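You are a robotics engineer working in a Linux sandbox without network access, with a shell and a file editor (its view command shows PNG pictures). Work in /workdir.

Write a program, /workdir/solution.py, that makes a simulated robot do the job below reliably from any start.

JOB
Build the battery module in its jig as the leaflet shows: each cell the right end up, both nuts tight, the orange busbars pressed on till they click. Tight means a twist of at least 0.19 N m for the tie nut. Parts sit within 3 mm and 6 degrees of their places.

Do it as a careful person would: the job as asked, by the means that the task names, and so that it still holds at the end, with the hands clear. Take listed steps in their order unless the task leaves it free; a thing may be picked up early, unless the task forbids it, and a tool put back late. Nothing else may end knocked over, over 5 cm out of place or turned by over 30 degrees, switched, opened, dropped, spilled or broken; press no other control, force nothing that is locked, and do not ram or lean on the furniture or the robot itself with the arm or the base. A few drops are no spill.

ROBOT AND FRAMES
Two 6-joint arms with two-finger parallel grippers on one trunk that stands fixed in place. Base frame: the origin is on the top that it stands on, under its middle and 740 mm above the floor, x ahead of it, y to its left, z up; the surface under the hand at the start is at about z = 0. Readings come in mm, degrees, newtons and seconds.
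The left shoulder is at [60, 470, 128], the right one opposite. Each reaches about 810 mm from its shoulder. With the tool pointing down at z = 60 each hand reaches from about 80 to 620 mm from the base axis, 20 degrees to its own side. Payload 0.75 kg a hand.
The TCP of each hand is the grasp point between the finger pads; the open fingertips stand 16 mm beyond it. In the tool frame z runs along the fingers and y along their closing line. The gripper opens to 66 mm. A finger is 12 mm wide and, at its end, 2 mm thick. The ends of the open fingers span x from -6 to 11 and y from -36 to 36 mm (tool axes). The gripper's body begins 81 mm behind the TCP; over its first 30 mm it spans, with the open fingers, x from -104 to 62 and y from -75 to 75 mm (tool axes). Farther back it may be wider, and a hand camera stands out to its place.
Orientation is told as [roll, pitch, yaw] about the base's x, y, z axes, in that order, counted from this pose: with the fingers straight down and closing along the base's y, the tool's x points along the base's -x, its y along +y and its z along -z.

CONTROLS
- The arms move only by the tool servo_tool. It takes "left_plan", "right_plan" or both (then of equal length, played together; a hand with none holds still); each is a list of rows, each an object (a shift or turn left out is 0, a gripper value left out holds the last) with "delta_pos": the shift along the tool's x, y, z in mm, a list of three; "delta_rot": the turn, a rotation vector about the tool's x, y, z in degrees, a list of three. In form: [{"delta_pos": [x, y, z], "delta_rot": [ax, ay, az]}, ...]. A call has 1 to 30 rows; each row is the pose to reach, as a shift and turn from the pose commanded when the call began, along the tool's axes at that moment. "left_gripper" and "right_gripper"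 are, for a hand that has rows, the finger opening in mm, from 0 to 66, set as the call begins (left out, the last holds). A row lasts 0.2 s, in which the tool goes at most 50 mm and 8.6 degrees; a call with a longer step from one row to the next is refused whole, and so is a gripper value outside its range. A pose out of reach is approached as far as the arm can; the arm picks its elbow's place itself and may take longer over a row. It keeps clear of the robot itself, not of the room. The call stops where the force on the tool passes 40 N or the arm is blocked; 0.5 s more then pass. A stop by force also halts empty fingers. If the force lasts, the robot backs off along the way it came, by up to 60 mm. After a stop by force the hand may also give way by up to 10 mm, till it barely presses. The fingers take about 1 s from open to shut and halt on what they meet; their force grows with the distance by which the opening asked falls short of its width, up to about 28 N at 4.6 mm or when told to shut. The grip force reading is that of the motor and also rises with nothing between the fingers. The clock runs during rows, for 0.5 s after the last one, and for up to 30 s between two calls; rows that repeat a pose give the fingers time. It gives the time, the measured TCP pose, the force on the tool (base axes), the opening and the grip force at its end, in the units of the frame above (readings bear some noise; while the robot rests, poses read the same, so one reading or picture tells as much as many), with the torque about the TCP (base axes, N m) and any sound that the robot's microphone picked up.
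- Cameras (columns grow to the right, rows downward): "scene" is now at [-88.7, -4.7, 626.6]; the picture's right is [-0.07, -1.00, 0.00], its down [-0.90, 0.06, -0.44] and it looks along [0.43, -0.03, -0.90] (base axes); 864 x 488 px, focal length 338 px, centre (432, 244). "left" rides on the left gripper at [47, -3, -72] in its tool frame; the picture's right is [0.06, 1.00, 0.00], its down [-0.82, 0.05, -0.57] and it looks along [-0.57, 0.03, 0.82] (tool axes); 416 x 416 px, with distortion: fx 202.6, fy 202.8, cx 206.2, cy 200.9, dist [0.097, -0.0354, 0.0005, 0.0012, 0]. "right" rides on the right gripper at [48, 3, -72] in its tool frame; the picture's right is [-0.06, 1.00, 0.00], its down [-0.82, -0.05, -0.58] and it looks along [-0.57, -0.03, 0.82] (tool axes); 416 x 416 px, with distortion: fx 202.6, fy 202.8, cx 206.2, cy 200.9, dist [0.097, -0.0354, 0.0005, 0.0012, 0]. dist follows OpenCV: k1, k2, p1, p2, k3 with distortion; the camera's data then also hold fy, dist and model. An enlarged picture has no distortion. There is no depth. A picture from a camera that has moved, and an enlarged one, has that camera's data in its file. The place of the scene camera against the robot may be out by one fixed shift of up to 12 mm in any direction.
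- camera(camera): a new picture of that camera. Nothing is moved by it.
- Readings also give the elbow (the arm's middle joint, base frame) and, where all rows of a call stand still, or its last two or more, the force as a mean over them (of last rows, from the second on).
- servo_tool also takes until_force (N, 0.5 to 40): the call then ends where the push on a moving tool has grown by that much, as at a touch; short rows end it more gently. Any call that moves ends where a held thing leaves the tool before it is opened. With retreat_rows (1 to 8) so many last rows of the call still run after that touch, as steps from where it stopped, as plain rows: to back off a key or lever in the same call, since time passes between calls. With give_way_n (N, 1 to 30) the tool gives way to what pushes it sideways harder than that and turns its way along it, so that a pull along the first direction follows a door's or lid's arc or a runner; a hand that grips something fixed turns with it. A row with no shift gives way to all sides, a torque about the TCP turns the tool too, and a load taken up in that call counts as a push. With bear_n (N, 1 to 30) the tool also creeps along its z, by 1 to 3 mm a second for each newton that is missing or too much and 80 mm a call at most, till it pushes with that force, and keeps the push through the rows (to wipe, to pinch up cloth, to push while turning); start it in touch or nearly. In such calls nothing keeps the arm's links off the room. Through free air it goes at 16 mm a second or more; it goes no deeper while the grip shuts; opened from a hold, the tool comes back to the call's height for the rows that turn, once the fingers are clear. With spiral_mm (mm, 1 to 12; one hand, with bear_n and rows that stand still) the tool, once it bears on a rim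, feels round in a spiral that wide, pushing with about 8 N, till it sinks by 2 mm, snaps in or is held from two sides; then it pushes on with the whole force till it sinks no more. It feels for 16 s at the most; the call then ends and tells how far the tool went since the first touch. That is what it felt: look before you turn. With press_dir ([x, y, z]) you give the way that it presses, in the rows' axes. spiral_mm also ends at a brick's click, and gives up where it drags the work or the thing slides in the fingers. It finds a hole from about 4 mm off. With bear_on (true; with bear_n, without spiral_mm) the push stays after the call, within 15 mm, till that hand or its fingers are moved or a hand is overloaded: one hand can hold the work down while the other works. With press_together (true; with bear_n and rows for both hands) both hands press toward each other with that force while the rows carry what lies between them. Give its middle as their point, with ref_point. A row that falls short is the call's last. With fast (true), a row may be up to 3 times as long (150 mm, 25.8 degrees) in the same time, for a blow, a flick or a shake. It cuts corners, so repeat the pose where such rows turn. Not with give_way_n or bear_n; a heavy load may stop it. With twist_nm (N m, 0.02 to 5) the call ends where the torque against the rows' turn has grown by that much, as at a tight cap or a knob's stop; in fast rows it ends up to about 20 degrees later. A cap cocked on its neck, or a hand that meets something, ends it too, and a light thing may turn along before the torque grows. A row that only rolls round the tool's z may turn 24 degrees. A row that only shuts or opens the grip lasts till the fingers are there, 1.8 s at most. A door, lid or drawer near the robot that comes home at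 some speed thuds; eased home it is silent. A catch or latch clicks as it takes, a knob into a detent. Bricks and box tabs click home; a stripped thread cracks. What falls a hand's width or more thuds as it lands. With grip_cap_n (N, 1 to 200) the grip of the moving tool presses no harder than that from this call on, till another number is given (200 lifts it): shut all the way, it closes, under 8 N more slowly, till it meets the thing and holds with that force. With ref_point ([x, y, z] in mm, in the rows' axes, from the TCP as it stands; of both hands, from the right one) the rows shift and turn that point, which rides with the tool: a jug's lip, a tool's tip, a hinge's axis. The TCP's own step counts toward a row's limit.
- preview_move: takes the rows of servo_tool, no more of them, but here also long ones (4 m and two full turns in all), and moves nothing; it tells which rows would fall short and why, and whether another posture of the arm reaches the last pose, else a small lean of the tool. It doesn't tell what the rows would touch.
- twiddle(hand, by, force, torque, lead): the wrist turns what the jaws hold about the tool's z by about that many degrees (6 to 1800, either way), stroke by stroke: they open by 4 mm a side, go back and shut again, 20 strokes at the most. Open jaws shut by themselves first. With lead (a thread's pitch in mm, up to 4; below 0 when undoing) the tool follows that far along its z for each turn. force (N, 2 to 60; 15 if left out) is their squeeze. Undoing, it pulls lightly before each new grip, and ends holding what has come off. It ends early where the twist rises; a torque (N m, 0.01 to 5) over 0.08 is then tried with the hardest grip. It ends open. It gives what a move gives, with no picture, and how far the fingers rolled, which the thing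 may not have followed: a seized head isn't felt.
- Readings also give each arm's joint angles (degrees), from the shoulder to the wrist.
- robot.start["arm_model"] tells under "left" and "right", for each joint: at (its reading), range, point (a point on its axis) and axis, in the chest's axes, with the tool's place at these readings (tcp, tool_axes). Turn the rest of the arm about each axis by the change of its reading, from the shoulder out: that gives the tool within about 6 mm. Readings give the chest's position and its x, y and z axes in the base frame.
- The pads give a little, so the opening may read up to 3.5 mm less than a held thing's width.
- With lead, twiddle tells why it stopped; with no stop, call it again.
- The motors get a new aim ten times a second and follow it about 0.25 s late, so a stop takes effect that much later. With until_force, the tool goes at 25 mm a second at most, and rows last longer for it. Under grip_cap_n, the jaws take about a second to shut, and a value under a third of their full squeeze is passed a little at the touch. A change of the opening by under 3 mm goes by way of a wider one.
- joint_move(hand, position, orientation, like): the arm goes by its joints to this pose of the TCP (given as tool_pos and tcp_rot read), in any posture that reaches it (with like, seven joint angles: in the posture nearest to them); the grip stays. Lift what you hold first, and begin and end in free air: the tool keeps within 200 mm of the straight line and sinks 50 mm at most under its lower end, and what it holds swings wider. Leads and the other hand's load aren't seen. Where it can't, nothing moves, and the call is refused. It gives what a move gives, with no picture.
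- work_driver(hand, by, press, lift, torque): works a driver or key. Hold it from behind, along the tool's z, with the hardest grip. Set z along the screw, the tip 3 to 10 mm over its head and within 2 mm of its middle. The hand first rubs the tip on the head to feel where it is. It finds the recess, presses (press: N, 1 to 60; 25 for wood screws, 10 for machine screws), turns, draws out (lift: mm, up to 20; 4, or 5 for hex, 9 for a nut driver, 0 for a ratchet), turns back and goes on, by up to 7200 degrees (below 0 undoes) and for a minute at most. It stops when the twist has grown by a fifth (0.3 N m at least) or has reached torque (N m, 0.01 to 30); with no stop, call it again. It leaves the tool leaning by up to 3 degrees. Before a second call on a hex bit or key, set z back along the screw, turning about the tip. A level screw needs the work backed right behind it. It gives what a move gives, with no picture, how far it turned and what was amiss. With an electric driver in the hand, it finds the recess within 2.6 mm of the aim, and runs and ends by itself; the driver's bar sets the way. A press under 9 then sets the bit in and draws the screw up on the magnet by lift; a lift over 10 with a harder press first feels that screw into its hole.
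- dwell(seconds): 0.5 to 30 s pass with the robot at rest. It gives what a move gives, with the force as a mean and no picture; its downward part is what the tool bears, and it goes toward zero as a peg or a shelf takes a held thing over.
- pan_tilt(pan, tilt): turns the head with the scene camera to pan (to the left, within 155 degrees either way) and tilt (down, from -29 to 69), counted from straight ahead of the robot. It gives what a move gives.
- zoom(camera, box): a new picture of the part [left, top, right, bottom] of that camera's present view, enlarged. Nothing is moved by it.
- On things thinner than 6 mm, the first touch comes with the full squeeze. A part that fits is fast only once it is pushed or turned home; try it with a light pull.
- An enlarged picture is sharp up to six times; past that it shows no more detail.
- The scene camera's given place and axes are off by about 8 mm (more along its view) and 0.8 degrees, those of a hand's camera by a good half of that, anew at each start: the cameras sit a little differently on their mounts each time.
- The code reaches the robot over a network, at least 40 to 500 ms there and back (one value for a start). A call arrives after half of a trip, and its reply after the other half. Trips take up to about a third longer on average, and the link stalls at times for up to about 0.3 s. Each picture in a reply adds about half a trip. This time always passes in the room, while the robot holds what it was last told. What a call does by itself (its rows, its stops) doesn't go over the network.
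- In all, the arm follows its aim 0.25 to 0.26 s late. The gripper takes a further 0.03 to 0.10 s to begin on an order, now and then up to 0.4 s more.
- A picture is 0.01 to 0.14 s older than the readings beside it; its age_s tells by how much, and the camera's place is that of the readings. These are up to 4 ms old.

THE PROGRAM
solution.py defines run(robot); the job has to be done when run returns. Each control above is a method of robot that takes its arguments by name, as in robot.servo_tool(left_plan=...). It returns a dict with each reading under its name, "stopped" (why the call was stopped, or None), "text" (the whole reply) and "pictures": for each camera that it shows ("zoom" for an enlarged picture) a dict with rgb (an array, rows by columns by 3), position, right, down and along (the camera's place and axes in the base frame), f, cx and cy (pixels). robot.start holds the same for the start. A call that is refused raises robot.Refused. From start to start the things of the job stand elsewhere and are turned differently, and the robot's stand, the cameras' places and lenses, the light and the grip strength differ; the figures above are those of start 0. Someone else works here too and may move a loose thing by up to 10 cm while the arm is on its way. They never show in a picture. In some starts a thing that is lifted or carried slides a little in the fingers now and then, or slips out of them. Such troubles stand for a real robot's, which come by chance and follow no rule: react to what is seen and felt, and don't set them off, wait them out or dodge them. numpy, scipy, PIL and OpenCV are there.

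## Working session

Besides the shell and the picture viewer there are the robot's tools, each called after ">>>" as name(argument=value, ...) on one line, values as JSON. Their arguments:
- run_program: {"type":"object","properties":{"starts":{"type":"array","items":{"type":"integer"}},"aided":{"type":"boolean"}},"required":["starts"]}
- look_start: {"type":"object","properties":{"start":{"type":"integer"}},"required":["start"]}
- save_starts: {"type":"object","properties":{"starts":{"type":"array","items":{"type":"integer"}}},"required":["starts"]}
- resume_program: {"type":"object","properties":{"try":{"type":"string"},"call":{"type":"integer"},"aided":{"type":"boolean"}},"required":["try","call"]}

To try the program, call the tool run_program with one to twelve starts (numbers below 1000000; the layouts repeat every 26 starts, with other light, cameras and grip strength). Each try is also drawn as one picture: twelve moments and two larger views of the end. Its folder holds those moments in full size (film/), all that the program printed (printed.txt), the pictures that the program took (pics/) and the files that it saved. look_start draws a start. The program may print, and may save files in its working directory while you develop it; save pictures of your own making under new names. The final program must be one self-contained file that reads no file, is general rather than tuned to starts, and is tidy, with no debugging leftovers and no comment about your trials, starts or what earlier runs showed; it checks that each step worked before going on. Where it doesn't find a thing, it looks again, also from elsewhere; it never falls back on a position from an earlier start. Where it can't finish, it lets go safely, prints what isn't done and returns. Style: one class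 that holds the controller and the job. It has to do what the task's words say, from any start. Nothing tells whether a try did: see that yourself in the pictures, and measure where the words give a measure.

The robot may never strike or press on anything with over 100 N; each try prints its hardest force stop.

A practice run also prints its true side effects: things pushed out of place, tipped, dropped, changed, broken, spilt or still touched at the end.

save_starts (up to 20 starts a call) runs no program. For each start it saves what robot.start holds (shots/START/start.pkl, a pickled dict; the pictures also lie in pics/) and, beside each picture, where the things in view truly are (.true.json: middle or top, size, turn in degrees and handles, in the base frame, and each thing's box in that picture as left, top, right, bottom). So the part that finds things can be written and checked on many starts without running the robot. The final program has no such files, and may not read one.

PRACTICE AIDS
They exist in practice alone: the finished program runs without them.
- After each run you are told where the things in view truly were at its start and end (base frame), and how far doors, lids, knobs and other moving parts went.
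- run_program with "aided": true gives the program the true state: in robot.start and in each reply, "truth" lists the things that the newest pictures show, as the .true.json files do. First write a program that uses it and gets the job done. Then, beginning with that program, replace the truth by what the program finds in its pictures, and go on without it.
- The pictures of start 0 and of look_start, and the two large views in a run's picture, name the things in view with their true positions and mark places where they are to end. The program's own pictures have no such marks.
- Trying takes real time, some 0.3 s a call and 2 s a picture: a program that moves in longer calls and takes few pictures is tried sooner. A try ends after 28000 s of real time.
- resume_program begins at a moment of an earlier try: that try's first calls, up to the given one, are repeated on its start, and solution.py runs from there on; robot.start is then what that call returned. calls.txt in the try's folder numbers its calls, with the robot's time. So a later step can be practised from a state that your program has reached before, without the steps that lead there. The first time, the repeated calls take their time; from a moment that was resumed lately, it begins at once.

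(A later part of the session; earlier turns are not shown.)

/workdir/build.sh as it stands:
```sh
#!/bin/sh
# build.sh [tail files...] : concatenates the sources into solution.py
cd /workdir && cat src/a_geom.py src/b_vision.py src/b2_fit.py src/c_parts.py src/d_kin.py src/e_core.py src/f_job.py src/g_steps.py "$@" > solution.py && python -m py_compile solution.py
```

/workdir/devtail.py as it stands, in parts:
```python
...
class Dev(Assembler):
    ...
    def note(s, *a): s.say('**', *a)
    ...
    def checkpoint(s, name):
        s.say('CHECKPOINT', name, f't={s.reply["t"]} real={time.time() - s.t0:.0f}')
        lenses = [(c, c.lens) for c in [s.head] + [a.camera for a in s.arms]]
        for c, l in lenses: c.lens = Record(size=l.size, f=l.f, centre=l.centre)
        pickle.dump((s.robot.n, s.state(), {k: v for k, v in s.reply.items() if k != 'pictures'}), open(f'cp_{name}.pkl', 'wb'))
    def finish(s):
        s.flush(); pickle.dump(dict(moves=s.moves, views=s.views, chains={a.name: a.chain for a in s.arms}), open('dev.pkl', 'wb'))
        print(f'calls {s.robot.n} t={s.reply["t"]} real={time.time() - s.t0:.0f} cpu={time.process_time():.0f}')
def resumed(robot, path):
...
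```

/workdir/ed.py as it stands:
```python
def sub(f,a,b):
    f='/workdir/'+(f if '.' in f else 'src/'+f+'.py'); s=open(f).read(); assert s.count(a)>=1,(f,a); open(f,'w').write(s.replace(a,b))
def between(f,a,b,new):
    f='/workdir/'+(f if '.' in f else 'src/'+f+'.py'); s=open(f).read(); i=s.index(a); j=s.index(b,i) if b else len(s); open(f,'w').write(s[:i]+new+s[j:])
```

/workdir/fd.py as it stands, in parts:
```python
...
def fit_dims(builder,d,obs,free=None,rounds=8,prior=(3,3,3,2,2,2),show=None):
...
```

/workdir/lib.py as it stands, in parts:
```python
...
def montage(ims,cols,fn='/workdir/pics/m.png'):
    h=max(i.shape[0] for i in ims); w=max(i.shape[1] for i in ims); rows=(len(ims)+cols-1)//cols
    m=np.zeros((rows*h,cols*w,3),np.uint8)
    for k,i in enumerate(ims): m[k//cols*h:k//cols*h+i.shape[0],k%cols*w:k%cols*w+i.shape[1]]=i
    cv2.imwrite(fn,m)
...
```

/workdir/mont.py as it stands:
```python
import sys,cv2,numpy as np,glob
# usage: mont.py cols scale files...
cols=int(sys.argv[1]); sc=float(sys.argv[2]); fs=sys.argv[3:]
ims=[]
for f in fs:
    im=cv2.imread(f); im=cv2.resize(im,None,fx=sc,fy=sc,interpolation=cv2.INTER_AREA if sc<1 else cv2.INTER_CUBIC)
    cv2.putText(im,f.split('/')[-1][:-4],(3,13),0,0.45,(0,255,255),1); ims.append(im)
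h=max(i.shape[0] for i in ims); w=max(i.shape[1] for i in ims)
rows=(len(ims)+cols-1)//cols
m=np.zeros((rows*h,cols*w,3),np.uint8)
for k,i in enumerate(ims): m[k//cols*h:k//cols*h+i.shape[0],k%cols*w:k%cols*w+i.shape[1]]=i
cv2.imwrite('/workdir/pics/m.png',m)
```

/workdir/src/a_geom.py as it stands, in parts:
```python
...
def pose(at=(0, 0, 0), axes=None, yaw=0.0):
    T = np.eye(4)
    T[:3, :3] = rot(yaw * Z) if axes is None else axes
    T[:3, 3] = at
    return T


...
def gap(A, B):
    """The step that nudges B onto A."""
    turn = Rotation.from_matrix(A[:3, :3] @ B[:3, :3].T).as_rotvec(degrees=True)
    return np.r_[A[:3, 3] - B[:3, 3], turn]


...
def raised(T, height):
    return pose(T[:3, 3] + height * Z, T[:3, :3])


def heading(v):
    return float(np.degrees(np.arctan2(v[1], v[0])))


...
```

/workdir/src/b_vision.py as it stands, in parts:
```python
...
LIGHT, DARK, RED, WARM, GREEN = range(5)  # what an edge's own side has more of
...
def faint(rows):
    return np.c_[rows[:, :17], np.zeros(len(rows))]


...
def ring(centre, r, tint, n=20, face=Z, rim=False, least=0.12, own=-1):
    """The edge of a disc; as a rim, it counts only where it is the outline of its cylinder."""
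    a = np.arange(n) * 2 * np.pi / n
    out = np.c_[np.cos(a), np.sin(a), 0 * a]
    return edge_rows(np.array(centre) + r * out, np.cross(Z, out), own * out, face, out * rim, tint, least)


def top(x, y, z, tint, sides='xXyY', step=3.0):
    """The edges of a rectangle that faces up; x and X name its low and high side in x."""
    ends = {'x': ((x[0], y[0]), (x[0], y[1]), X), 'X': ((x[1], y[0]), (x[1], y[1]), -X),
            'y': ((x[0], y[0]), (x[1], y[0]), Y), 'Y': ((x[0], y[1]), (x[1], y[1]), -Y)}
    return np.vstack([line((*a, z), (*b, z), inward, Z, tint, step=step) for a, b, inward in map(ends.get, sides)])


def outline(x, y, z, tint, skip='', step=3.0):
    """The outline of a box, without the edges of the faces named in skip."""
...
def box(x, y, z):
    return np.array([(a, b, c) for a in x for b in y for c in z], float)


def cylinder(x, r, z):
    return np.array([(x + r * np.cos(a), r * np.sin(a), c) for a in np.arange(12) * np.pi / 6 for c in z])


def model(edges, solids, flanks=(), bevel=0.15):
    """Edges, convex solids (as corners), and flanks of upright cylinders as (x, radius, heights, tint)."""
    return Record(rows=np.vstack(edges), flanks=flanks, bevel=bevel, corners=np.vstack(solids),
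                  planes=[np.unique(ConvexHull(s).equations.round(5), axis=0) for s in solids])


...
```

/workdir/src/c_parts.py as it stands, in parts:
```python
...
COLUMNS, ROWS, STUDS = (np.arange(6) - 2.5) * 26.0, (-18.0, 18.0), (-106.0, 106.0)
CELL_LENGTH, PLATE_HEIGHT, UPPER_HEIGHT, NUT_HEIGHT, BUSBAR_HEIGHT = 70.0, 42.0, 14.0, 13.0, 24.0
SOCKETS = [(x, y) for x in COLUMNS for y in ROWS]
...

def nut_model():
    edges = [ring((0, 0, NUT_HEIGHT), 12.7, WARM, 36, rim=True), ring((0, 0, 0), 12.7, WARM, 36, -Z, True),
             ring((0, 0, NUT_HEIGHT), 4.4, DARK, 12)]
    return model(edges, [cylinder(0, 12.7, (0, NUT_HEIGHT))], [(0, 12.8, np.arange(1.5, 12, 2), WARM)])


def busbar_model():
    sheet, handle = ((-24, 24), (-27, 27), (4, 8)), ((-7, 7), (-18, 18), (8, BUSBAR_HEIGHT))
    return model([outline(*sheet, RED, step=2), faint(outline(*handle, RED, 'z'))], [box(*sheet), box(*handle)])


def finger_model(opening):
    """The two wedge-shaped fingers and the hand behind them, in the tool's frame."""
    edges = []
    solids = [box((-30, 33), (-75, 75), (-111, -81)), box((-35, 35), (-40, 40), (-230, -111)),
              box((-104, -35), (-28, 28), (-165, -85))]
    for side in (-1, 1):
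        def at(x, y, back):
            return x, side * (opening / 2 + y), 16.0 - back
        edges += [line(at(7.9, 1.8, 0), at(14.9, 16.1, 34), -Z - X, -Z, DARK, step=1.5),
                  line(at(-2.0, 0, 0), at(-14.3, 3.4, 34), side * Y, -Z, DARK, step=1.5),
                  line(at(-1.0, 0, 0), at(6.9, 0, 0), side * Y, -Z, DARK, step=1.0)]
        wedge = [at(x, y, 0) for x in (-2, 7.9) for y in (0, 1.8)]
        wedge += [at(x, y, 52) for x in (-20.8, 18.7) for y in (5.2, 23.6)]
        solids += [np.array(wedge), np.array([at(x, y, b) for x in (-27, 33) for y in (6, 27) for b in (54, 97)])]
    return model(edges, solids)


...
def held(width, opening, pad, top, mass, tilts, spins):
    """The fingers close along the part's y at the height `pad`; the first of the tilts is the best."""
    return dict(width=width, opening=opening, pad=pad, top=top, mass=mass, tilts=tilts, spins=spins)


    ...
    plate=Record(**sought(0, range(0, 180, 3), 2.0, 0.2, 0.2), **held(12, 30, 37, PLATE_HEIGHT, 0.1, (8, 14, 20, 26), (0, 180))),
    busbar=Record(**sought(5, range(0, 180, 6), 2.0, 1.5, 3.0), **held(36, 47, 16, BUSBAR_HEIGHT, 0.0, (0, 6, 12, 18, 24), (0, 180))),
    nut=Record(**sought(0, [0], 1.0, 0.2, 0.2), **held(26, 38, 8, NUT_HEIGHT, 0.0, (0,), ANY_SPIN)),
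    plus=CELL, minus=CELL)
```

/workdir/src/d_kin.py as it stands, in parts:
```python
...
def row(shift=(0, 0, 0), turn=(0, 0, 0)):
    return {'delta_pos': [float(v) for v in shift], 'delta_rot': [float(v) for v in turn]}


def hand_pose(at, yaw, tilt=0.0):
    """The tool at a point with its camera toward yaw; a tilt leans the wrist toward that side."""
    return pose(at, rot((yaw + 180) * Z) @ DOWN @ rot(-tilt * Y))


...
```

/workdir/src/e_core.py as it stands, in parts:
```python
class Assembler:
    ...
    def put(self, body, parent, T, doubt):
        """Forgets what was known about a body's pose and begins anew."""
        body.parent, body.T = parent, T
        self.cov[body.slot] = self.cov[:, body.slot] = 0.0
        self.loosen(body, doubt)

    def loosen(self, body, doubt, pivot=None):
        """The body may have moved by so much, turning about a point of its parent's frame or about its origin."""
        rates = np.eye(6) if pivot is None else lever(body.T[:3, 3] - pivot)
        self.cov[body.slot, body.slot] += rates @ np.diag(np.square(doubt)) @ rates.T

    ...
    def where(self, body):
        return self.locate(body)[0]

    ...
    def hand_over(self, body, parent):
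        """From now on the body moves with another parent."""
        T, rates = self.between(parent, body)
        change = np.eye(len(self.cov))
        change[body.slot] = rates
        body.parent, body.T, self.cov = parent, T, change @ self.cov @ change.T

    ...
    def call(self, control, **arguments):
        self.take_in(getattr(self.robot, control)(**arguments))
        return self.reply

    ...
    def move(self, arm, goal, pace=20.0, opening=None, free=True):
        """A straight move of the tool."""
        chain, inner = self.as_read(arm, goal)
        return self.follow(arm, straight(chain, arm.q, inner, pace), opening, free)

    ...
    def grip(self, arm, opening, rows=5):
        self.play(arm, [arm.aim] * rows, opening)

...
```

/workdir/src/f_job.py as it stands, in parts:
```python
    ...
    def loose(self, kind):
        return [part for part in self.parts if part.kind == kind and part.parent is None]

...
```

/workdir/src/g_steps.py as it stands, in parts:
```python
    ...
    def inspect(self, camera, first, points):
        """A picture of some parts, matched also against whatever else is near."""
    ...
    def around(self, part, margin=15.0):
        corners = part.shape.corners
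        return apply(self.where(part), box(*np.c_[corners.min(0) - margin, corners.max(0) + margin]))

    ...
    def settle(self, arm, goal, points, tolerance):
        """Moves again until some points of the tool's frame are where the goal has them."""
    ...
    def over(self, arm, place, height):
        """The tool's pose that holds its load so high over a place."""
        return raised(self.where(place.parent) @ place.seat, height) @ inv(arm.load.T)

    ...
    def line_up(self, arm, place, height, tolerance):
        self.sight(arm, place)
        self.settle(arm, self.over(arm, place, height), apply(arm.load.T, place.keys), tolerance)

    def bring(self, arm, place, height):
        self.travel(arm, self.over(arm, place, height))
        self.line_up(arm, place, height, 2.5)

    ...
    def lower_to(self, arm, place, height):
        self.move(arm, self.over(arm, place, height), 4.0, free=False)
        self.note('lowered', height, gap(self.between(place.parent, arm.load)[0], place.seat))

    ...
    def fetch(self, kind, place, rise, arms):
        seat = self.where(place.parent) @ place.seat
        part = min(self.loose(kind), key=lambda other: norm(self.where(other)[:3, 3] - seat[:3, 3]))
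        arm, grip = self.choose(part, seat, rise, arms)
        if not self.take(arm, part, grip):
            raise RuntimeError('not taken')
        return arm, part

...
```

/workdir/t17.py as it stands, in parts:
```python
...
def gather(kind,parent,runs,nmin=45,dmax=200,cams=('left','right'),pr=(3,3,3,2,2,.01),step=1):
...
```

View /workdir/pics/m.png

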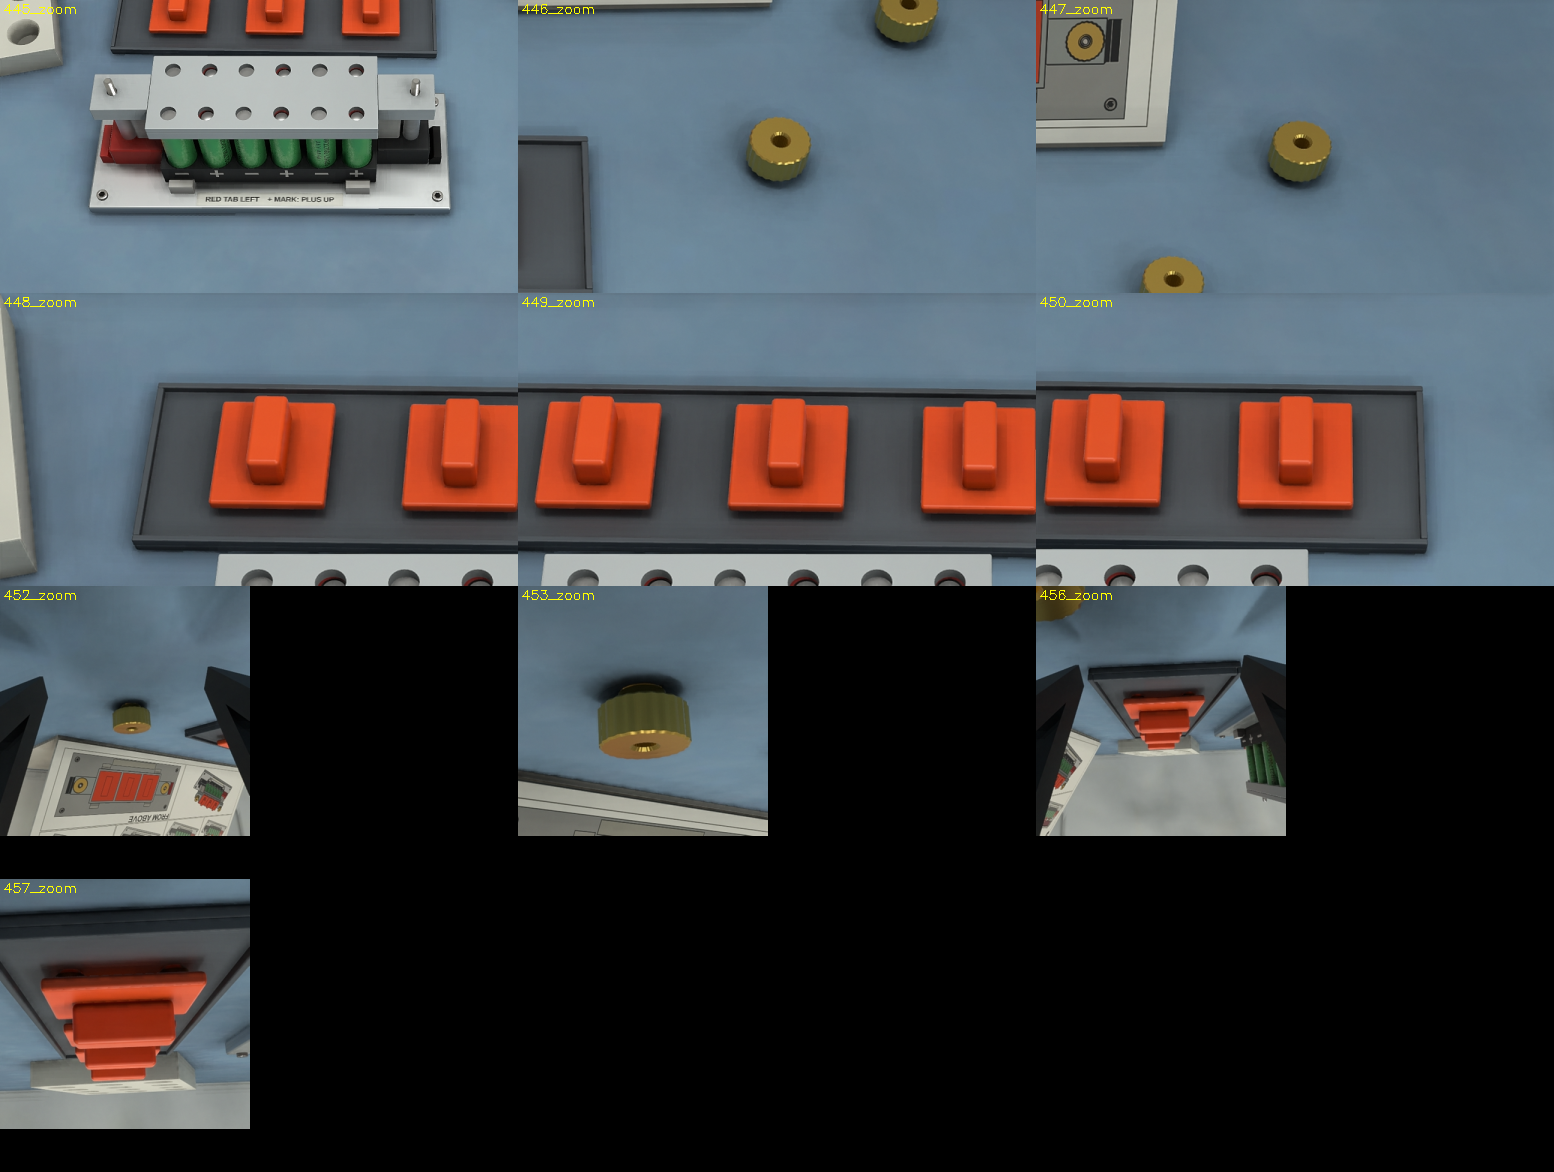

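```bash
cd /workdir && cat fd.py t17.py; cat t18.py t19.py | head -60
```

```text
# generic dimension fit: views = [(view, T_cam_part, mask_fn)], builder(d) -> model
from lib import *
def fit_dims(builder,d,obs,free=None,rounds=8,prior=(3,3,3,2,2,2),show=None):
    d=dict(d); free=free or list(d); Ts=[o[1].copy() for o in obs]
    for rd in range(rounds):
        m=builder(d); ms=[builder({**d,k:d[k]+0.01}) for k in free]
        A=np.eye(len(free))*0.3; b=np.zeros(len(free)); keep=[]; shares=[]; ims=[]
        for i,(v,T0,mask,*rest) in enumerate(obs):
            T=Ts[i]; eye=inv(T)[:3,3]; S=facing(m,eye); p=apply(T,S[0]); ok=in_picture(v,p)&mask(S[0],p)
            if ok.sum()<10: keep.append(None); continue
            R=T[:3,:3]; n=edge_normals(v,p,S[1]@R.T,S[2]@R.T); u=project(v,p); D=[]
            for mk in ms:
                Pk=facing(mk,eye)[0]; j=np.linalg.norm(S[0][:,None]-Pk[None],axis=2).argmin(1); dp=Pk[j]-S[0]; dp[np.linalg.norm(dp,axis=1)>.05]=0
                D.append(((project(v,apply(T,S[0]+dp))-u)*n).sum(1)/.01)
            D=np.array(D).T[ok]; J=np.einsum('ni,nij->nj',n,pixel_rates(v,p,T[:3,3]))[ok]
            tol=max(1,.35*v.f/np.median(p[:,2])); reach=tol*(5 if rd<rounds/2 else 2.5)
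            off=np.nan_to_num(find_edges(v,u[ok],n[ok],S[3][ok],reach),nan=99); r=off[np.arange(len(off)),abs(off).argmin(1)]
            w=np.maximum(0,1-(r/reach)**2)**2/(.5*tol)**2; pr=rest[0] if rest else np.diag(1/np.array(prior,float)**2)
            Hi=np.linalg.inv(J.T@(J*w[:,None])+pr); g=J.T@(w*r)-pr@gap(T,T0); B=D.T@(J*w[:,None])
            A+=D.T@(D*w[:,None])-B@Hi@B.T; b+=D.T@(w*r)-B@Hi@g; keep.append((Hi,g,B)); shares.append((abs(r)<tol).mean())
            if show and rd==rounds-1 and i in show:
                good=abs(r)<tol; im=draw(v,[(u[ok][good],(0,255,255)),(u[ok][~good],(255,0,255))],2)
                lo=np.maximum(u[ok].min(0)*2-25,0).astype(int); hi=(u[ok].max(0)*2+25).astype(int); im=im[lo[1]:hi[1],lo[0]:hi[0]]
                ims.append(cv2.resize(im,None,fx=380/max(im.shape),fy=380/max(im.shape),interpolation=cv2.INTER_AREA))
        x=np.linalg.solve(A,b)
        for k,dx in zip(free,x): d[k]+=dx
        for i,kp in enumerate(keep):
            if kp: Ts[i]=nudge(Ts[i],kp[0]@(kp[1]-kp[2].T@x))
    print({k:(round(float(d[k]),2),round(float(s),2)) for k,s in zip(free,np.sqrt(np.diag(np.linalg.inv(A))))},'share',np.round(np.percentile(shares,[5,50,95]),2),len(shares))
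    return d,ims
from fd import *
def gather(kind,parent,runs,nmin=45,dmax=200,cams=('left','right'),pr=(3,3,3,2,2,.01),step=1):
    obs=[]
    for run in runs:
        D=pickle.load(open(f'runs/{run}/dev.pkl','rb'))
        for c in D['views']:
            for m in c['matches']:
                if c['cam'] in cams and m['kind']==kind and m['parent']==parent and len(m['samples'][0])>nmin and m['share']>.55 and norm(m['T'][:3,3])<dmax:
                    W=turned(m['T'][:3,:3]); obs.append((c,m['T'],(lambda P:lambda S,p:np.linalg.norm(S[:,None]-P[None],axis=2).min(1)<1.9)(m['samples'][0]),W@np.diag(1/np.array(pr)**2)@W.T))
    return [(toview(o[0]),*o[1:]) for o in obs[::step]]
flank=np.arange(1.5,69,2.5)
def plus(d):
    cap=flank>60
    return model([ring((0,0,d['z']),d['r'],RED,28,rim=True),ring((0,0,d['zb']),d['rb'],LIGHT,16),ring((0,0,d['z0']),d['r0'],GREEN,28,-Z,True)],[cylinder(0,10.5,(.5,69.5))],[(0,d['Rc'],flank[cap],RED),(0,d['R'],flank[~cap],GREEN)])
def minus(d):
    cap=flank<10
    return model([ring((0,0,d['z']),d['r'],GREEN,28,rim=True),ring((0,0,d['zi']),d['ri'],GREEN,24,own=1),ring((0,0,d['z0']),d['r0'],RED,28,-Z,True)],[cylinder(0,10.5,(.5,69.5))],[(0,d['Rc'],flank[cap],RED),(0,d['R'],flank[~cap],GREEN)])
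if __name__=='__main__':
    R=('012_start0','012_start1','012_start11','012_start2')
    o=gather('plus','tool',R,step=2); o2=gather('plus',None,R,dmax=170,pr=(2,2,1,1,1,.01),step=5)
    _,a=fit_dims(plus,dict(z=69.3,r=10.45,zb=69.9,rb=4.2,R=10.5,Rc=10.5,z0=.5,r0=10.4),o,free=['r','zb','rb','Rc','z0'],show=[1,10])
    _,a2=fit_dims(plus,dict(z=69.3,r=10.45,zb=69.9,rb=4.2,R=10.5,Rc=10.5,z0=.5,r0=10.4),o2,free=['r','zb','rb','Rc'],show=[1,10])
    o=gather('minus','tool',R,step=2); o2=gather('minus',None,R,dmax=170,pr=(2,2,1,1,1,.01),step=5)
    _,b=fit_dims(minus,dict(z=69.7,r=10.45,zi=70,ri=8.6,R=10.5,Rc=10.5,z0=1.,r0=10.4),o,free=['r','z','ri','Rc','z0'],show=[1,10])
    _,b2=fit_dims(minus,dict(z=69.7,r=10.45,zi=70,ri=8.6,R=10.5,Rc=10.5,z0=1.,r0=10.4),o2,free=['r','z','ri'],show=[1,10])
    montage(a+a2+b+b2,4)
from lib import *
for d in sorted(glob.glob(f'runs/{sys.argv[1]}*')):
  D=pickle.load(open(d+'/dev.pkl','rb'))
  for name in ('left',):
    ch=D['chains'][name]; ms=[m for m in D['moves'] if m['arm']==name and abs(m['goal']-m['q']).max()<8]
    tau=np.array([(forward(ch,m['q'])[1]*np.r_[[1e-3/RAD]*3,[1]*3][:,None]).T@m['force'] for m in ms]); e=np.array([m['aim']-m['q'] for m in ms]); W=np.array([lag_terms(ch,m['q'],m['way'],0.05*bool(m['load'])) for m in ms])
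    free=np.array([m['free'] for m in ms]); print(d,len(ms))
    for j in range(6):
        A=np.c_[np.ones(len(ms)),W[:,j,1]*(j in (1,2)),tau[:,j]]; c=np.linalg.lstsq(A,e[:,j],rcond=None)[0]
        ok=free&(abs(W[:,j,2])>.99)&np.array([abs(m['goal']-m['q']).max()<1.5 for m in ms]); B=W[ok,j]; c2=np.linalg.solve(B.T@B+np.diag([0,1,0,1]),B.T@tau[ok,j])
        print('  j',j,'aim-q = const,weight,tau',c.round(3),'sd %.2f'%(e[:,j]-A@c).std(),' tau=',c2,'sd %.2f'%(tau[ok,j]-B@c2).std())
from t17 import *
def plate(d):
    w=d['w']; e=[top((-d['L'],d['L']),(-w,w),d['H'],LIGHT,'yY'),top((-d['L'],d['L']),(-w,w),d['H'],LIGHT,'xX',1.5)]
    for s in (-1,1):
        e+=[line((-75,6*s,d['p0']),(75,6*s,d['p0']),Z,s*Y,RED),line((-75,6*s,d['p1']),(75,6*s,d['p1']),-Z,s*Y,RED)]
        e+=[line((x*d['px'],6*s,4),(x*d['px'],6*s,38),-x*X,s*Y,RED) for x in (-1,1)]
    return model(e,[box((-98.5,98.5),(-5.,5.),(0,41.5))])
R=[f'010_start{n}' for n in range(27,39)]+['016_start1','012_start0','012_start2']
o=gather('plate',None,R,dmax=2000,cams=('scene',),pr=(3,3,.5,.05,.05,1))
o=[(v,T,lambda S,p:np.ones(len(S),bool),pr) for v,T,_,pr in o]
d,a=fit_dims(plate,dict(w=5.2,L=98.3,H=42,p0=2,p1=40,px=78.3),o[::2],free=['w','L','p0','p1','px'],show=[0,5,9,14])
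o=gather('plate',None,['016_start1','015_start1'],pr=(3,3,.3,.05,.2,1))
d,b=fit_dims(plate,d,o,free=['w'],show=[0,1])
montage(a+b,3)
```

```bash
cd /workdir && cat > t20.py <<'EOF'
from t17 import *
def bus(d):
    sheet, handle = ((-d['a'], d['a']), (-d['b'], d['b']), (d['z0'], d['z1'])), ((-d['hx'], d['hx']), (-d['hy'], d['hy']), (d['z1'], 24))
    e=[outline(*sheet, RED, step=2), top(*handle[:2], 24, LIGHT, step=2), outline(*handle, RED, 'z', 2)]
    return model(e, [box(*sheet), box(*handle)])
R=['018_start1','012_start0','012_start2','012_start1','012_start11','019_start1']
o=gather('busbar',None,R,nmin=90,dmax=230,pr=(3,3,3,1,1,2),step=6); print(len(o))
d,a=fit_dims(bus,dict(a=24,b=27,z0=5,z1=9,hx=7,hy=18),o,free=['a','z0','z1','hx','hy'],show=[0,3,6,9,12,15,18,21])
montage(a,4)
EOF
python t20.py
```

```text
1
{'a': (23.85, 0.21), 'z0': (4.75, 0.52), 'z1': (9.54, 0.4), 'hx': (6.76, 0.17), 'hy': (17.75, 0.22)} share [0.84 0.84 0.84] 1
```

View /workdir/pics/m.png

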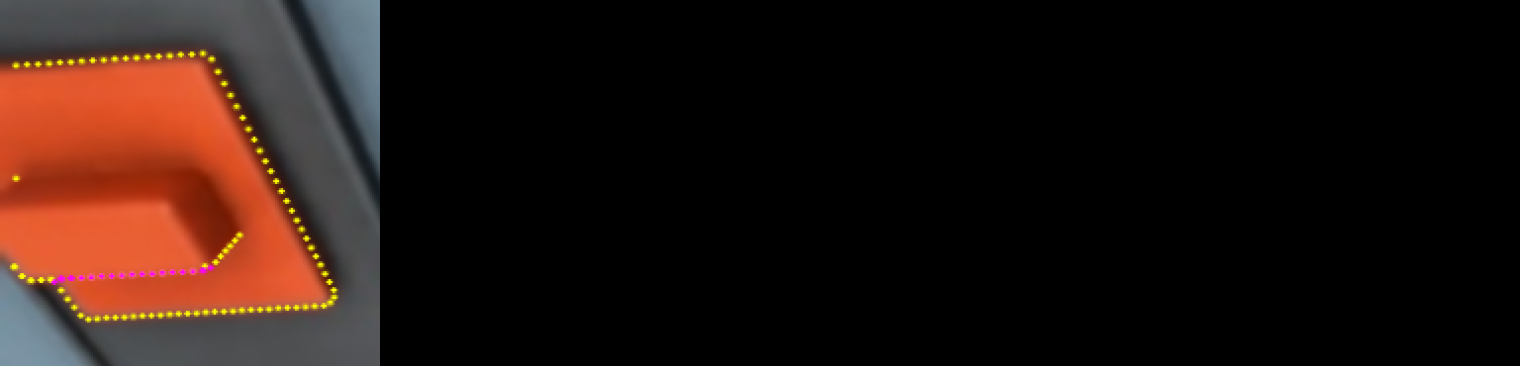

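```bash
cd /workdir && python - <<'EOF'
from ed import *
sub('c_parts', "70.0, 42.0, 14.0, 13.0, 24.0", "70.0, 42.0, 14.0, 17.0, 24.0")
between('c_parts', "def nut_model", "def finger_model", '''def nut_model():
    """The nut's knurled body stands on a narrow collar."""
    edges = [ring((0, 0, NUT_HEIGHT - 0.3), 12.8, WARM, 36, rim=True), ring((0, 0, 5.3), 12.8, WARM, 36, -Z, True),
             ring((0, 0, NUT_HEIGHT), 4.4, DARK, 12)]
    solids = [cylinder(0, 12.8, (5, NUT_HEIGHT)), cylinder(0, 7, (0, 5))]
    return model(edges, solids, [(0, 12.9, np.arange(6.5, 16, 1.5), WARM)])


def busbar_model():
    """The busbar's sheet stands on four pegs and has a handle."""
    sheet, handle = ((-23.9, 23.9), (-26.9, 26.9), (5, 9.7)), ((-6.8, 6.8), (-17.8, 17.8), (9.7, BUSBAR_HEIGHT))
    pegs = box((-17, 17), (-22, 22), (0, 5))
    return model([outline(*sheet, RED, step=2), faint(outline(*handle, RED, 'z'))], [box(*sheet), box(*handle), pegs])


''')
sub('c_parts', "held(26, 38, 8, NUT_HEIGHT", "held(26, 38, 11, NUT_HEIGHT")
sub('c_parts', "held(36, 47, 16, BUSBAR_HEIGHT", "held(36, 47, 18, BUSBAR_HEIGHT")
EOF
cat > x3.py <<'EOF'
def run(robot):
    s = resumed(robot, '/workdir/runs/018_start1/cp_upper.pkl')
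    try:
        place = Record(parent=s.upper, seat=pose((106, 0, UPPER_HEIGHT)), keys=[0 * Z])
        if s.where(s.upper)[1, 0] > 0: place.seat = pose((-106, 0, UPPER_HEIGHT))
        for n in s.loose('nut'): s.loosen(n, [3, 3, 0, 0, 0, 0])
        arm, part = s.fetch('nut', place, 30, s.arms[1:])
        s.bring(arm, place, 40)
        s.move(arm, s.over(arm, place, 18), 12.0)
        s.line_up(arm, place, 18, 0.8)
        for h in (10, 5, 2):
            s.lower_to(arm, place, h)
        s.checkpoint('nut_on')
        def roll(to, pace=20, **o):
            a0 = arm.aim.copy(); n = int(abs(to - a0[5]) / pace) + 1
            rows = [row(turn=(0, 0, (to - a0[5]) * k / n)) for k in range(1, n + 1)]
            r = s.call('servo_tool', **{arm.name + '_plan': rows}, **o)
            arm.aim = np.r_[a0[:5], to]
            s.note('roll', to, arm.q, r['stopped'], r[arm.name + '_force'], r[arm.name + '_moment'], arm.opening, r['t'])
            return r
        first = True
        for k in range(16):
            r = roll(85, twist_nm=0.2)
            if r['stopped']: print(r['text']); break
            s.grip(arm, 38, 1)
            if first:
                s.hand_over(part, s.upper); arm.load = None; first = False
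                s.put(part, s.upper, raised(place.seat, 5), [0.3, 0.3, 1, 0.5, 0.5, 0])
            roll(-85)
            s.loosen(part, [0, 0, 1, 0, 0, 0])
            s.inspect(arm.camera, [s.upper, part], s.around(part, 50))
            s.note('nut', gap(part.T, place.seat))
            T = s.where(arm.tool); N = s.where(part)
            goal = hand_pose(N[:3, 3] + 21 * Z, heading(T[:3, 0]))
            s.settle(arm, goal, [10 * Z], 1.0)
            s.grip(arm, 0, 1)
        s.checkpoint('nut_down')
    finally:
        s.finish()
EOF
./build.sh devtail.py x3.py
```

```text
(no output)
```

>>> resume_program(try="018_start1", call=399)

```text
start 1: the program ran to its end; ended at 747 s after 95 calls; force stops 0; side effects: bm nut1 is still touched; picture: runs/023_start1/film.png
truly, at the start (base frame, mm): lower cell holder middle [86.0, -235.0, 47.0], turned -106.0 degrees; cooling plate middle [115.0, 138.0, 21.0], turned -82.0 degrees; upper cell holder middle [308.0, -268.0, 7.0], turned 109.0 degrees; module cell middle [397.0, 362.0, 39.0], turned -77.0 degrees; module cell middle [342.0, 395.0, 39.0], turned -30.0 degrees; module cell middle [362.0, 309.0, 39.0], turned 17.0 degrees; module cell middle [431.0, 415.0, 39.0], turned 64.0 degrees; module cell middle [461.0, 287.0, 39.0], turned 111.0 degrees; module cell middle [371.0, 266.0, 39.0], turned 158.0 degrees; module cell middle [416.0, 276.0, 39.0], turned -155.0 degrees; module cell middle [352.0, 352.0, 39.0], turned -108.0 degrees; module cell middle [406.0, 319.0, 39.0], turned -61.0 degrees; module cell middle [441.0, 372.0, 39.0], turned -14.0 degrees; module cell middle [387.0, 405.0, 39.0], turned 33.0 degrees; module cell middle [451.0, 329.0, 39.0], turned 80.0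 degrees; insulated busbar middle [408.0, 143.0, 17.0], turned -91.0 degrees
truly, at the end (base frame, mm): lower cell holder middle [272.0, 60.0, 57.0], turned -90.0 degrees; cooling plate middle [273.0, 62.0, 53.0], turned -90.0 degrees; upper cell holder middle [272.0, 61.0, 82.0], turned 90.0 degrees; module cell middle [290.0, 74.0, 49.0], turned -133.0 degrees; module cell middle [254.0, 125.0, 49.0], turned -2.0 degrees; module cell middle [291.0, -4.0, 49.0], turned -55.0 degrees; module cell middle [290.0, 99.0, 49.0], turned -24.0 degrees; module cell middle [254.0, 73.0, 49.0], turned 40.0 degrees; module cell middle [255.0, 21.0, 49.0], turned 110.0 degrees; module cell middle [254.0, -5.0, 49.0], turned 135.0 degrees; module cell middle [254.0, 48.0, 49.0], turned -178.0 degrees; module cell middle [291.0, 21.0, 49.0], turned -126.0 degrees; module cell middle [254.0, 99.0, 49.0], turned -35.0 degrees; module cell middle [290.0, 47.0, 49.0], turned 11.0 degrees; insulated busbar middle [408.0, 143.0, 17.0], turned -91.0 degrees; insulated busbar middle [407.0, 63.0, 17.0], turned -91.0 degrees
t: 747.2
left_tool_pos: [330.4, 441.2, 231.0]
left_tcp_rot: [1.9, 3.2, -1.1]
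left_force: [0.1, -0.4, 0.0]
left_moment: [-0.02, -0.03, 0.0]
left_grip_width: 16.2
left_grasp_force: 0.0
left_joint angles: [7.2, -14.3, 0.0, 104.9, -1.5, 92.8, 5.9]
left_elbow: [40.7, 469.3, 434.0]
right_tool_pos: [273.8, -47.5, 114.1]
right_tcp_rot: [1.7, 0.1, 92.9]
right_force: [0.1, 0.4, 0.8]
right_moment: [-0.23, -0.06, -0.19]
right_grip_width: 24.7
right_grasp_force: 25.7
right_joint angles: [62.5, 25.5, 0.0, 75.9, 1.4, 79.6, -30.7]
right_elbow: [142.5, -307.1, 373.8]
right joints allow a turn about the tool's z of: [200.0, -140.0]
chest position: [-0.1, 0.1, 128.1]
chest axes: [[1.0, 0.0, 0.0], [0.0, 1.0, 0.0], [0.0, 0.0, 1.0]]
head pan, tilt: [-0.1, 62.0]
stopped in row 5 (right hand): the torque grew by the amount asked; the commanded pose is now the measured one
calls 494 t=747.2 real=139 cpu=3
```

```bash
cd /workdir && grep -v "sees \(plus\|minus\|busbar\|jig\|lower\|upper\)" runs/023_start1/log.txt | grep -v " move to" | cut -c1-200; grep -c "move to" runs/023_start1/log.txt; python mont.py 4 0.55 $(ls runs/023_start1/v/* | sed -n '2,3p;6,7p;12,15p')
```

```text
[399] ** choice nut right 0.6 220 [  0.   0.  21.   0.   0. 180.]
[401]    r sees nut32 ok n=59 share=0.73 surp=1.4 step=[-4.05  1.53 -0.11 -0.1   0.17 -0.03]
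[403]    r sees nut32 ok n=62 share=0.79 surp=1.0 step=[-0.63 -0.31  0.38  0.02  0.04 -0.01]
[405] r move (contact) to [ 439.3 -154.1   21.9] err=[ 0.26 -0.04  0.88 -0.25 -0.3  -0.01] F=[2.7, 1.0, 3.6] g=37.9 
[406] ** gripped 24.9 25.9 [-0.17  0.37  0.6  -0.1  -0.16 -0.11]
[407] r move (contact) to [ 438.3 -154.3   65.4] err=[-0.58 -0.63 -1.21 -0.07  0.07 -0.03] F=[0.4, -0.8, -5.6] g=24.9 
[408]    r sees nut32 ok n=45 share=0.88 surp=1.4 step=[-0.63 -0.11  0.16 -1.3   1.77  0.18]
[408] ** in hand [  0.68  -0.01  21.45   3.51   0.51 179.68] 24.9
[410]    r sees nut32 ok n=43 share=0.93 surp=1.0 step=[ 0.09  0.09 -0.04  0.78 -0.34 -0.02]
[410] ** in hand [  0.58  -0.1   21.47   2.31  -0.02 179.78] 24.9
[412]    r sees nut32 ok n=43 share=0.95 surp=0.5 step=[-0.02  0.09 -0.09  0.33 -0.05 -0.02]
[412] ** in hand [  0.5   -0.09  21.55   1.8   -0.1  179.8 ] 24.9
[413] r move (contact) to [274.  -45.5 121.4] err=[-0.18  0.15  0.3  -0.16  0.   -0.08] F=[0.8, -0.4, 3.7] g=24.9 
[413] ** lowered 10 [-0.05 -0.21 10.29 -0.01 -0.16 -0.08]
[414] r move (contact) to [273.5 -45.9 117.1] err=[-0.69 -0.17  1.   -0.36  0.2  -0.07] F=[1.2, 3.3, 12.6] g=24.9 
[414] ** lowered 5 [ 0.33 -0.78  5.98 -0.2  -0.36 -0.08]
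[415] r move (contact) to [273.5 -45.9 117. ] err=[-0.7  -0.19  3.9   0.25 -0.08  0.02] F=[2.5, 7.5, 9.5] g=24.9 
[415] ** lowered 2 [ 0.1  -0.68  5.9   0.08  0.25  0.02]
[415] CHECKPOINT nut_on t=636.2 real=16
[416] ** roll 85 [62.7  24.1  77.48  0.95 77.71 84.07] None [1.5, 3.1, 4.6] [-0.19, -0.04, 0.05] 24.9 638.0
[418] ** roll -85 [ 62.69  24.1   77.5    0.89  77.51 -84.33] None [-0.9, -1.5, -0.2] [0.12, 0.0, -0.03] 38.0 641.8
[419]    r sees nut32 ok n=60 share=0.91 surp=3.6 step=[-0.87  1.33 -0.84  0.05 -0.13 -0.09]
[419] ** nut [-0.46 -0.37  5.17  0.29  0.01  0.  ]
[422] ** roll 85 [63.1  24.98 75.87  0.31 79.68 84.4 ] None [-2.2, -5.5, 0.1] [-0.23, 0.11, 0.02] 25.2 646.7
[424] ** roll -85 [ 63.07  25.02  75.8    0.39  79.44 -84.35] None [-1.8, -3.1, 0.8] [-0.14, 0.02, 0.0] 37.8 650.7
[425]    r sees nut32 ok n=60 share=0.85 surp=2.3 step=[-0.42  0.73 -1.09  0.09 -0.2  -0.06]
[425] ** nut [-0.73 -0.5   4.6   0.53  0.04  0.  ]
[428] ** roll 85 [62.77 24.65 76.71  0.95 78.84 84.24] None [3.4, 6.4, -1.1] [-0.16, 0.01, 0.07] 24.2 655.4
[430] ** roll -85 [ 62.7   24.64  76.6    1.09  78.85 -84.56] None [1.9, 3.6, -1.5] [-0.06, -0.02, 0.0] 38.2 658.7
[431]    r sees nut32 ok n=60 share=0.89 surp=2.2 step=[-0.36  0.66 -1.3   0.1  -0.21 -0.04]
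[431] ** nut [-0.93 -0.6   3.89  0.74  0.06  0.  ]
[433] ** roll 85 [62.78 24.47 76.87  0.96 78.76 84.05] None [3.0, 6.3, 0.8] [-0.23, 0.04, 0.11] 24.8 662.4
[435] ** roll -85 [ 62.75  24.41  76.75   0.98  78.84 -84.48] None [2.6, 6.3, -1.5] [-0.13, 0.06, 0.02] 38.0 665.8
[436]    r sees nut32 ok n=60 share=0.87 surp=1.4 step=[-0.32  0.33 -1.08 -0.1  -0.04 -0.04]
[436] ** nut [-1.02 -0.7   3.32  0.81 -0.06  0.  ]
[440] ** roll 85 [62.88 24.75 76.82  0.77 78.4  84.09] None [-1.2, -1.4, 3.8] [-0.22, -0.01, 0.08] 24.2 671.8
[442] ** roll -85 [ 62.65  24.85  76.98   0.79  78.3  -84.56] None [0.5, 0.6, 2.4] [-0.11, 0.12, -0.03] 38.3 675.6
[443]    r sees nut32 ok n=60 share=0.93 surp=1.4 step=[-0.29  0.36 -0.84  0.11 -0.08 -0.05]
[443] ** nut [-1.12 -0.78  2.88  0.91  0.    0.  ]
[445] ** roll 85 [62.93 24.92 76.93  1.16 78.36 84.15] None [-1.3, 2.9, 4.6] [-0.19, -0.03, 0.07] 24.4 679.1
[447] ** roll -85 [ 62.72  24.93  76.98   0.8   78.31 -84.69] None [0.1, 1.0, 2.1] [-0.1, 0.11, -0.02] 38.6 683.0
[448]    r sees nut32 ok n=60 share=0.87 surp=1.5 step=[-0.21  0.39 -1.08  0.04 -0.1  -0.03]
[448] ** nut [-1.21 -0.84  2.24  1.03  0.01  0.  ]
[450] ** roll 85 [63.02 25.03 77.    0.84 78.26 84.1 ] None [-0.4, 3.5, 3.4] [-0.15, 0.01, 0.02] 25.1 686.7
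[452] ** roll -85 [ 62.73  25.05  76.99   0.71  78.29 -84.46] None [1.4, 1.5, 2.7] [-0.17, 0.06, -0.01] 38.0 690.5
[453]    r sees nut32 ok n=60 share=0.80 surp=1.1 step=[-0.04  0.21 -0.83  0.02 -0.23 -0.01]
[453] ** nut [-1.26 -0.85  1.67  1.18  0.01  0.  ]
[456] ** roll 85 [62.98 24.9  76.18  0.74 79.2  84.1 ] None [-0.2, 0.4, -2.9] [-0.08, 0.0, 0.05] 24.2 695.4
[458] ** roll -85 [ 62.94  24.77  76.08   0.45  79.01 -84.29] None [-1.5, -1.3, -5.0] [0.22, -0.05, -0.01] 38.5 698.8
[459]    r sees nut32 ok n=60 share=0.83 surp=3.9 step=[-1.12 -0.35 -0.35  0.22 -0.18 -0.18]
[459] ** nut [-1.26 -1.05  1.77  1.33  0.07 -0.  ]
[462] ** roll 85 [62.48 25.15 76.59  1.75 78.73 84.29] None [-1.1, -1.3, 3.9] [-0.02, 0.13, 0.02] 25.2 703.5
[464] ** roll -85 [ 62.32  25.31  76.59   1.46  78.75 -84.22] None [-1.7, -4.6, 1.0] [0.1, 0.02, -0.03] 37.8 707.2
[465]    r sees nut32 ok n=61 share=0.87 surp=1.6 step=[-0.09  0.37 -1.38  0.   -0.1  -0.01]
[465] ** nut [-1.32 -1.09  0.99  1.45  0.06  0.  ]
[468] ** roll 85 [62.78 25.05 76.79  0.94 78.55 84.25] None [3.3, 8.3, -0.9] [-0.15, 0.08, -0.01] 24.9 712.2
[470] ** roll -85 [ 62.75  25.    76.78   1.01  78.52 -84.5 ] None [3.1, 4.9, -1.7] [0.08, -0.1, 0.02] 37.9 715.5
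[471]    r sees nut32 ok n=60 share=0.80 surp=3.5 step=[-0.96 -0.31 -0.47  0.21 -0.23 -0.15]
[471] ** nut [-1.33 -1.24  0.96  1.6   0.11 -0.  ]
[474] ** roll 85 [62.57 25.17 76.44  1.74 78.96 84.18] None [-5.1, -6.3, -0.6] [-0.01, -0.1, 0.05] 24.4 720.5
[476] ** roll -85 [ 62.26  25.17  76.2    1.63  78.97 -84.4 ] None [-0.7, -4.6, -1.0] [0.04, 0.06, -0.02] 38.2 724.3
[477]    r sees nut32 ok n=61 share=0.85 surp=1.6 step=[ 0.    0.31 -1.45 -0.01 -0.    0.01]
[477] ** nut [-1.38 -1.26 -0.05  1.66  0.1  -0.  ]
[480] ** roll 85 [62.82 24.91 76.66  1.15 78.75 84.25] None [0.9, 4.4, 0.1] [-0.11, 0.07, 0.04] 25.0 729.0
[482] ** roll -85 [ 62.63  24.81  76.68   0.99  78.61 -84.21] None [1.6, 0.9, -2.5] [0.16, -0.03, -0.02] 37.9 732.4
[483]    r sees nut32 ok n=60 share=0.83 surp=3.0 step=[-0.88 -0.24 -0.48  0.06 -0.09 -0.15]
[483] ** nut [-1.39 -1.4  -0.18  1.73  0.08  0.  ]
[487] ** roll 85 [62.56 25.21 76.18  1.74 79.18 84.28] None [0.4, 4.9, -1.6] [-0.1, 0.18, 0.06] 24.3 738.6
[489] ** roll -85 [ 62.31  24.94  76.05   1.4   79.08 -84.5 ] None [0.5, 2.2, -2.0] [0.06, -0.05, -0.04] 38.2 742.0
[490]    r sees nut32 ok n=60 share=0.76 surp=3.2 step=[-0.89 -0.25 -0.87  0.14 -0.18 -0.16]
[490] ** nut [-1.41 -1.53 -0.68  1.84  0.11 -0.  ]
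[494] ** roll 85 [ 62.55  25.47  75.99   1.42  79.53 -30.66] stopped in row 5 (right hand): the torque grew by the amount asked; the commanded pose is now the measured one [0.1, 0.4, 0.8] [-0.23, -0.0
[494] CHECKPOINT nut_down t=747.2 real=139
18
```

View /workdir/pics/m.png

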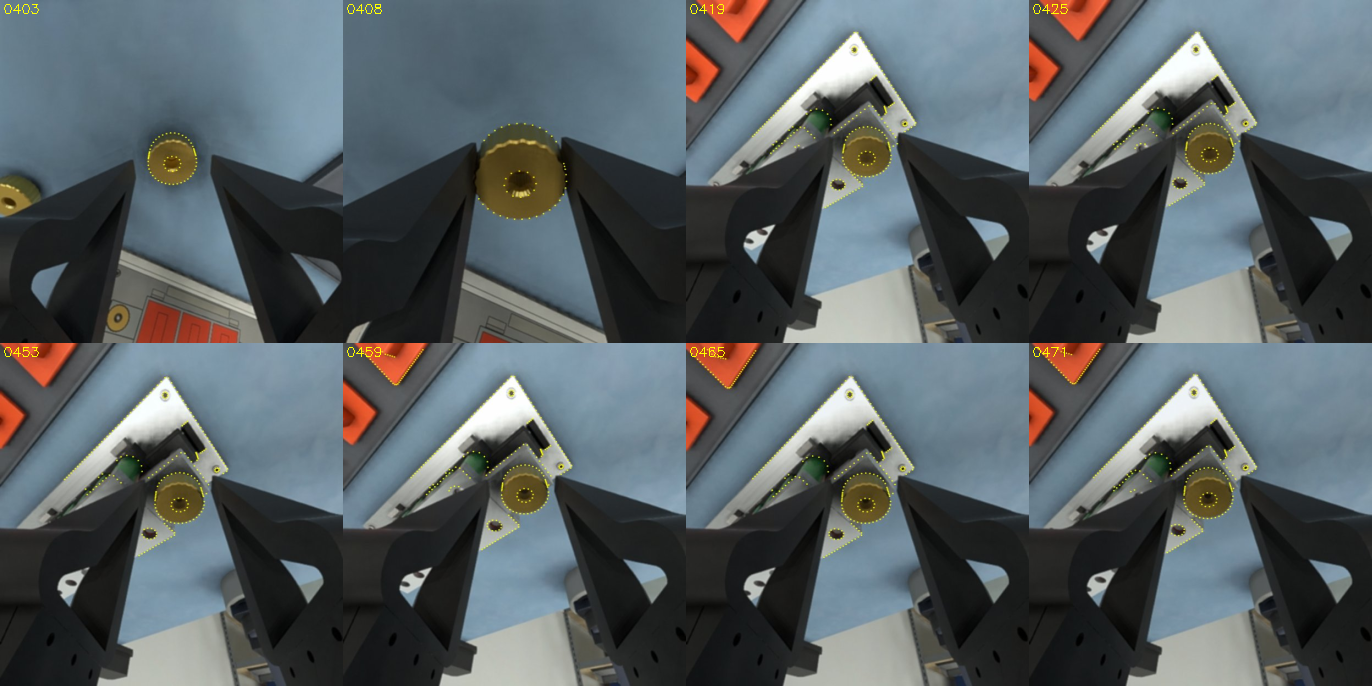

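```bash
cd /workdir && cat > x3.py <<'EOF'
def run(robot):
    s = resumed(robot, '/workdir/runs/023_start1/cp_nut_down.pkl')
    try:
        arm = s.arms[1]
        for k in range(22):
            r = s.call('servo_tool', right_plan=[row(turn=(0, 0, 2.5))] * 3)
            print(k, round(arm.q[5], 1), r['right_moment'], r['right_force'], arm.opening, r['stopped'], [l for l in r['text'].split('\n') if 'heard' in l])
        r = s.call('dwell', seconds=1); print(r['right_moment'])
    finally:
        s.finish()
EOF
./build.sh devtail.py x3.py
```

```text
(no output)
```

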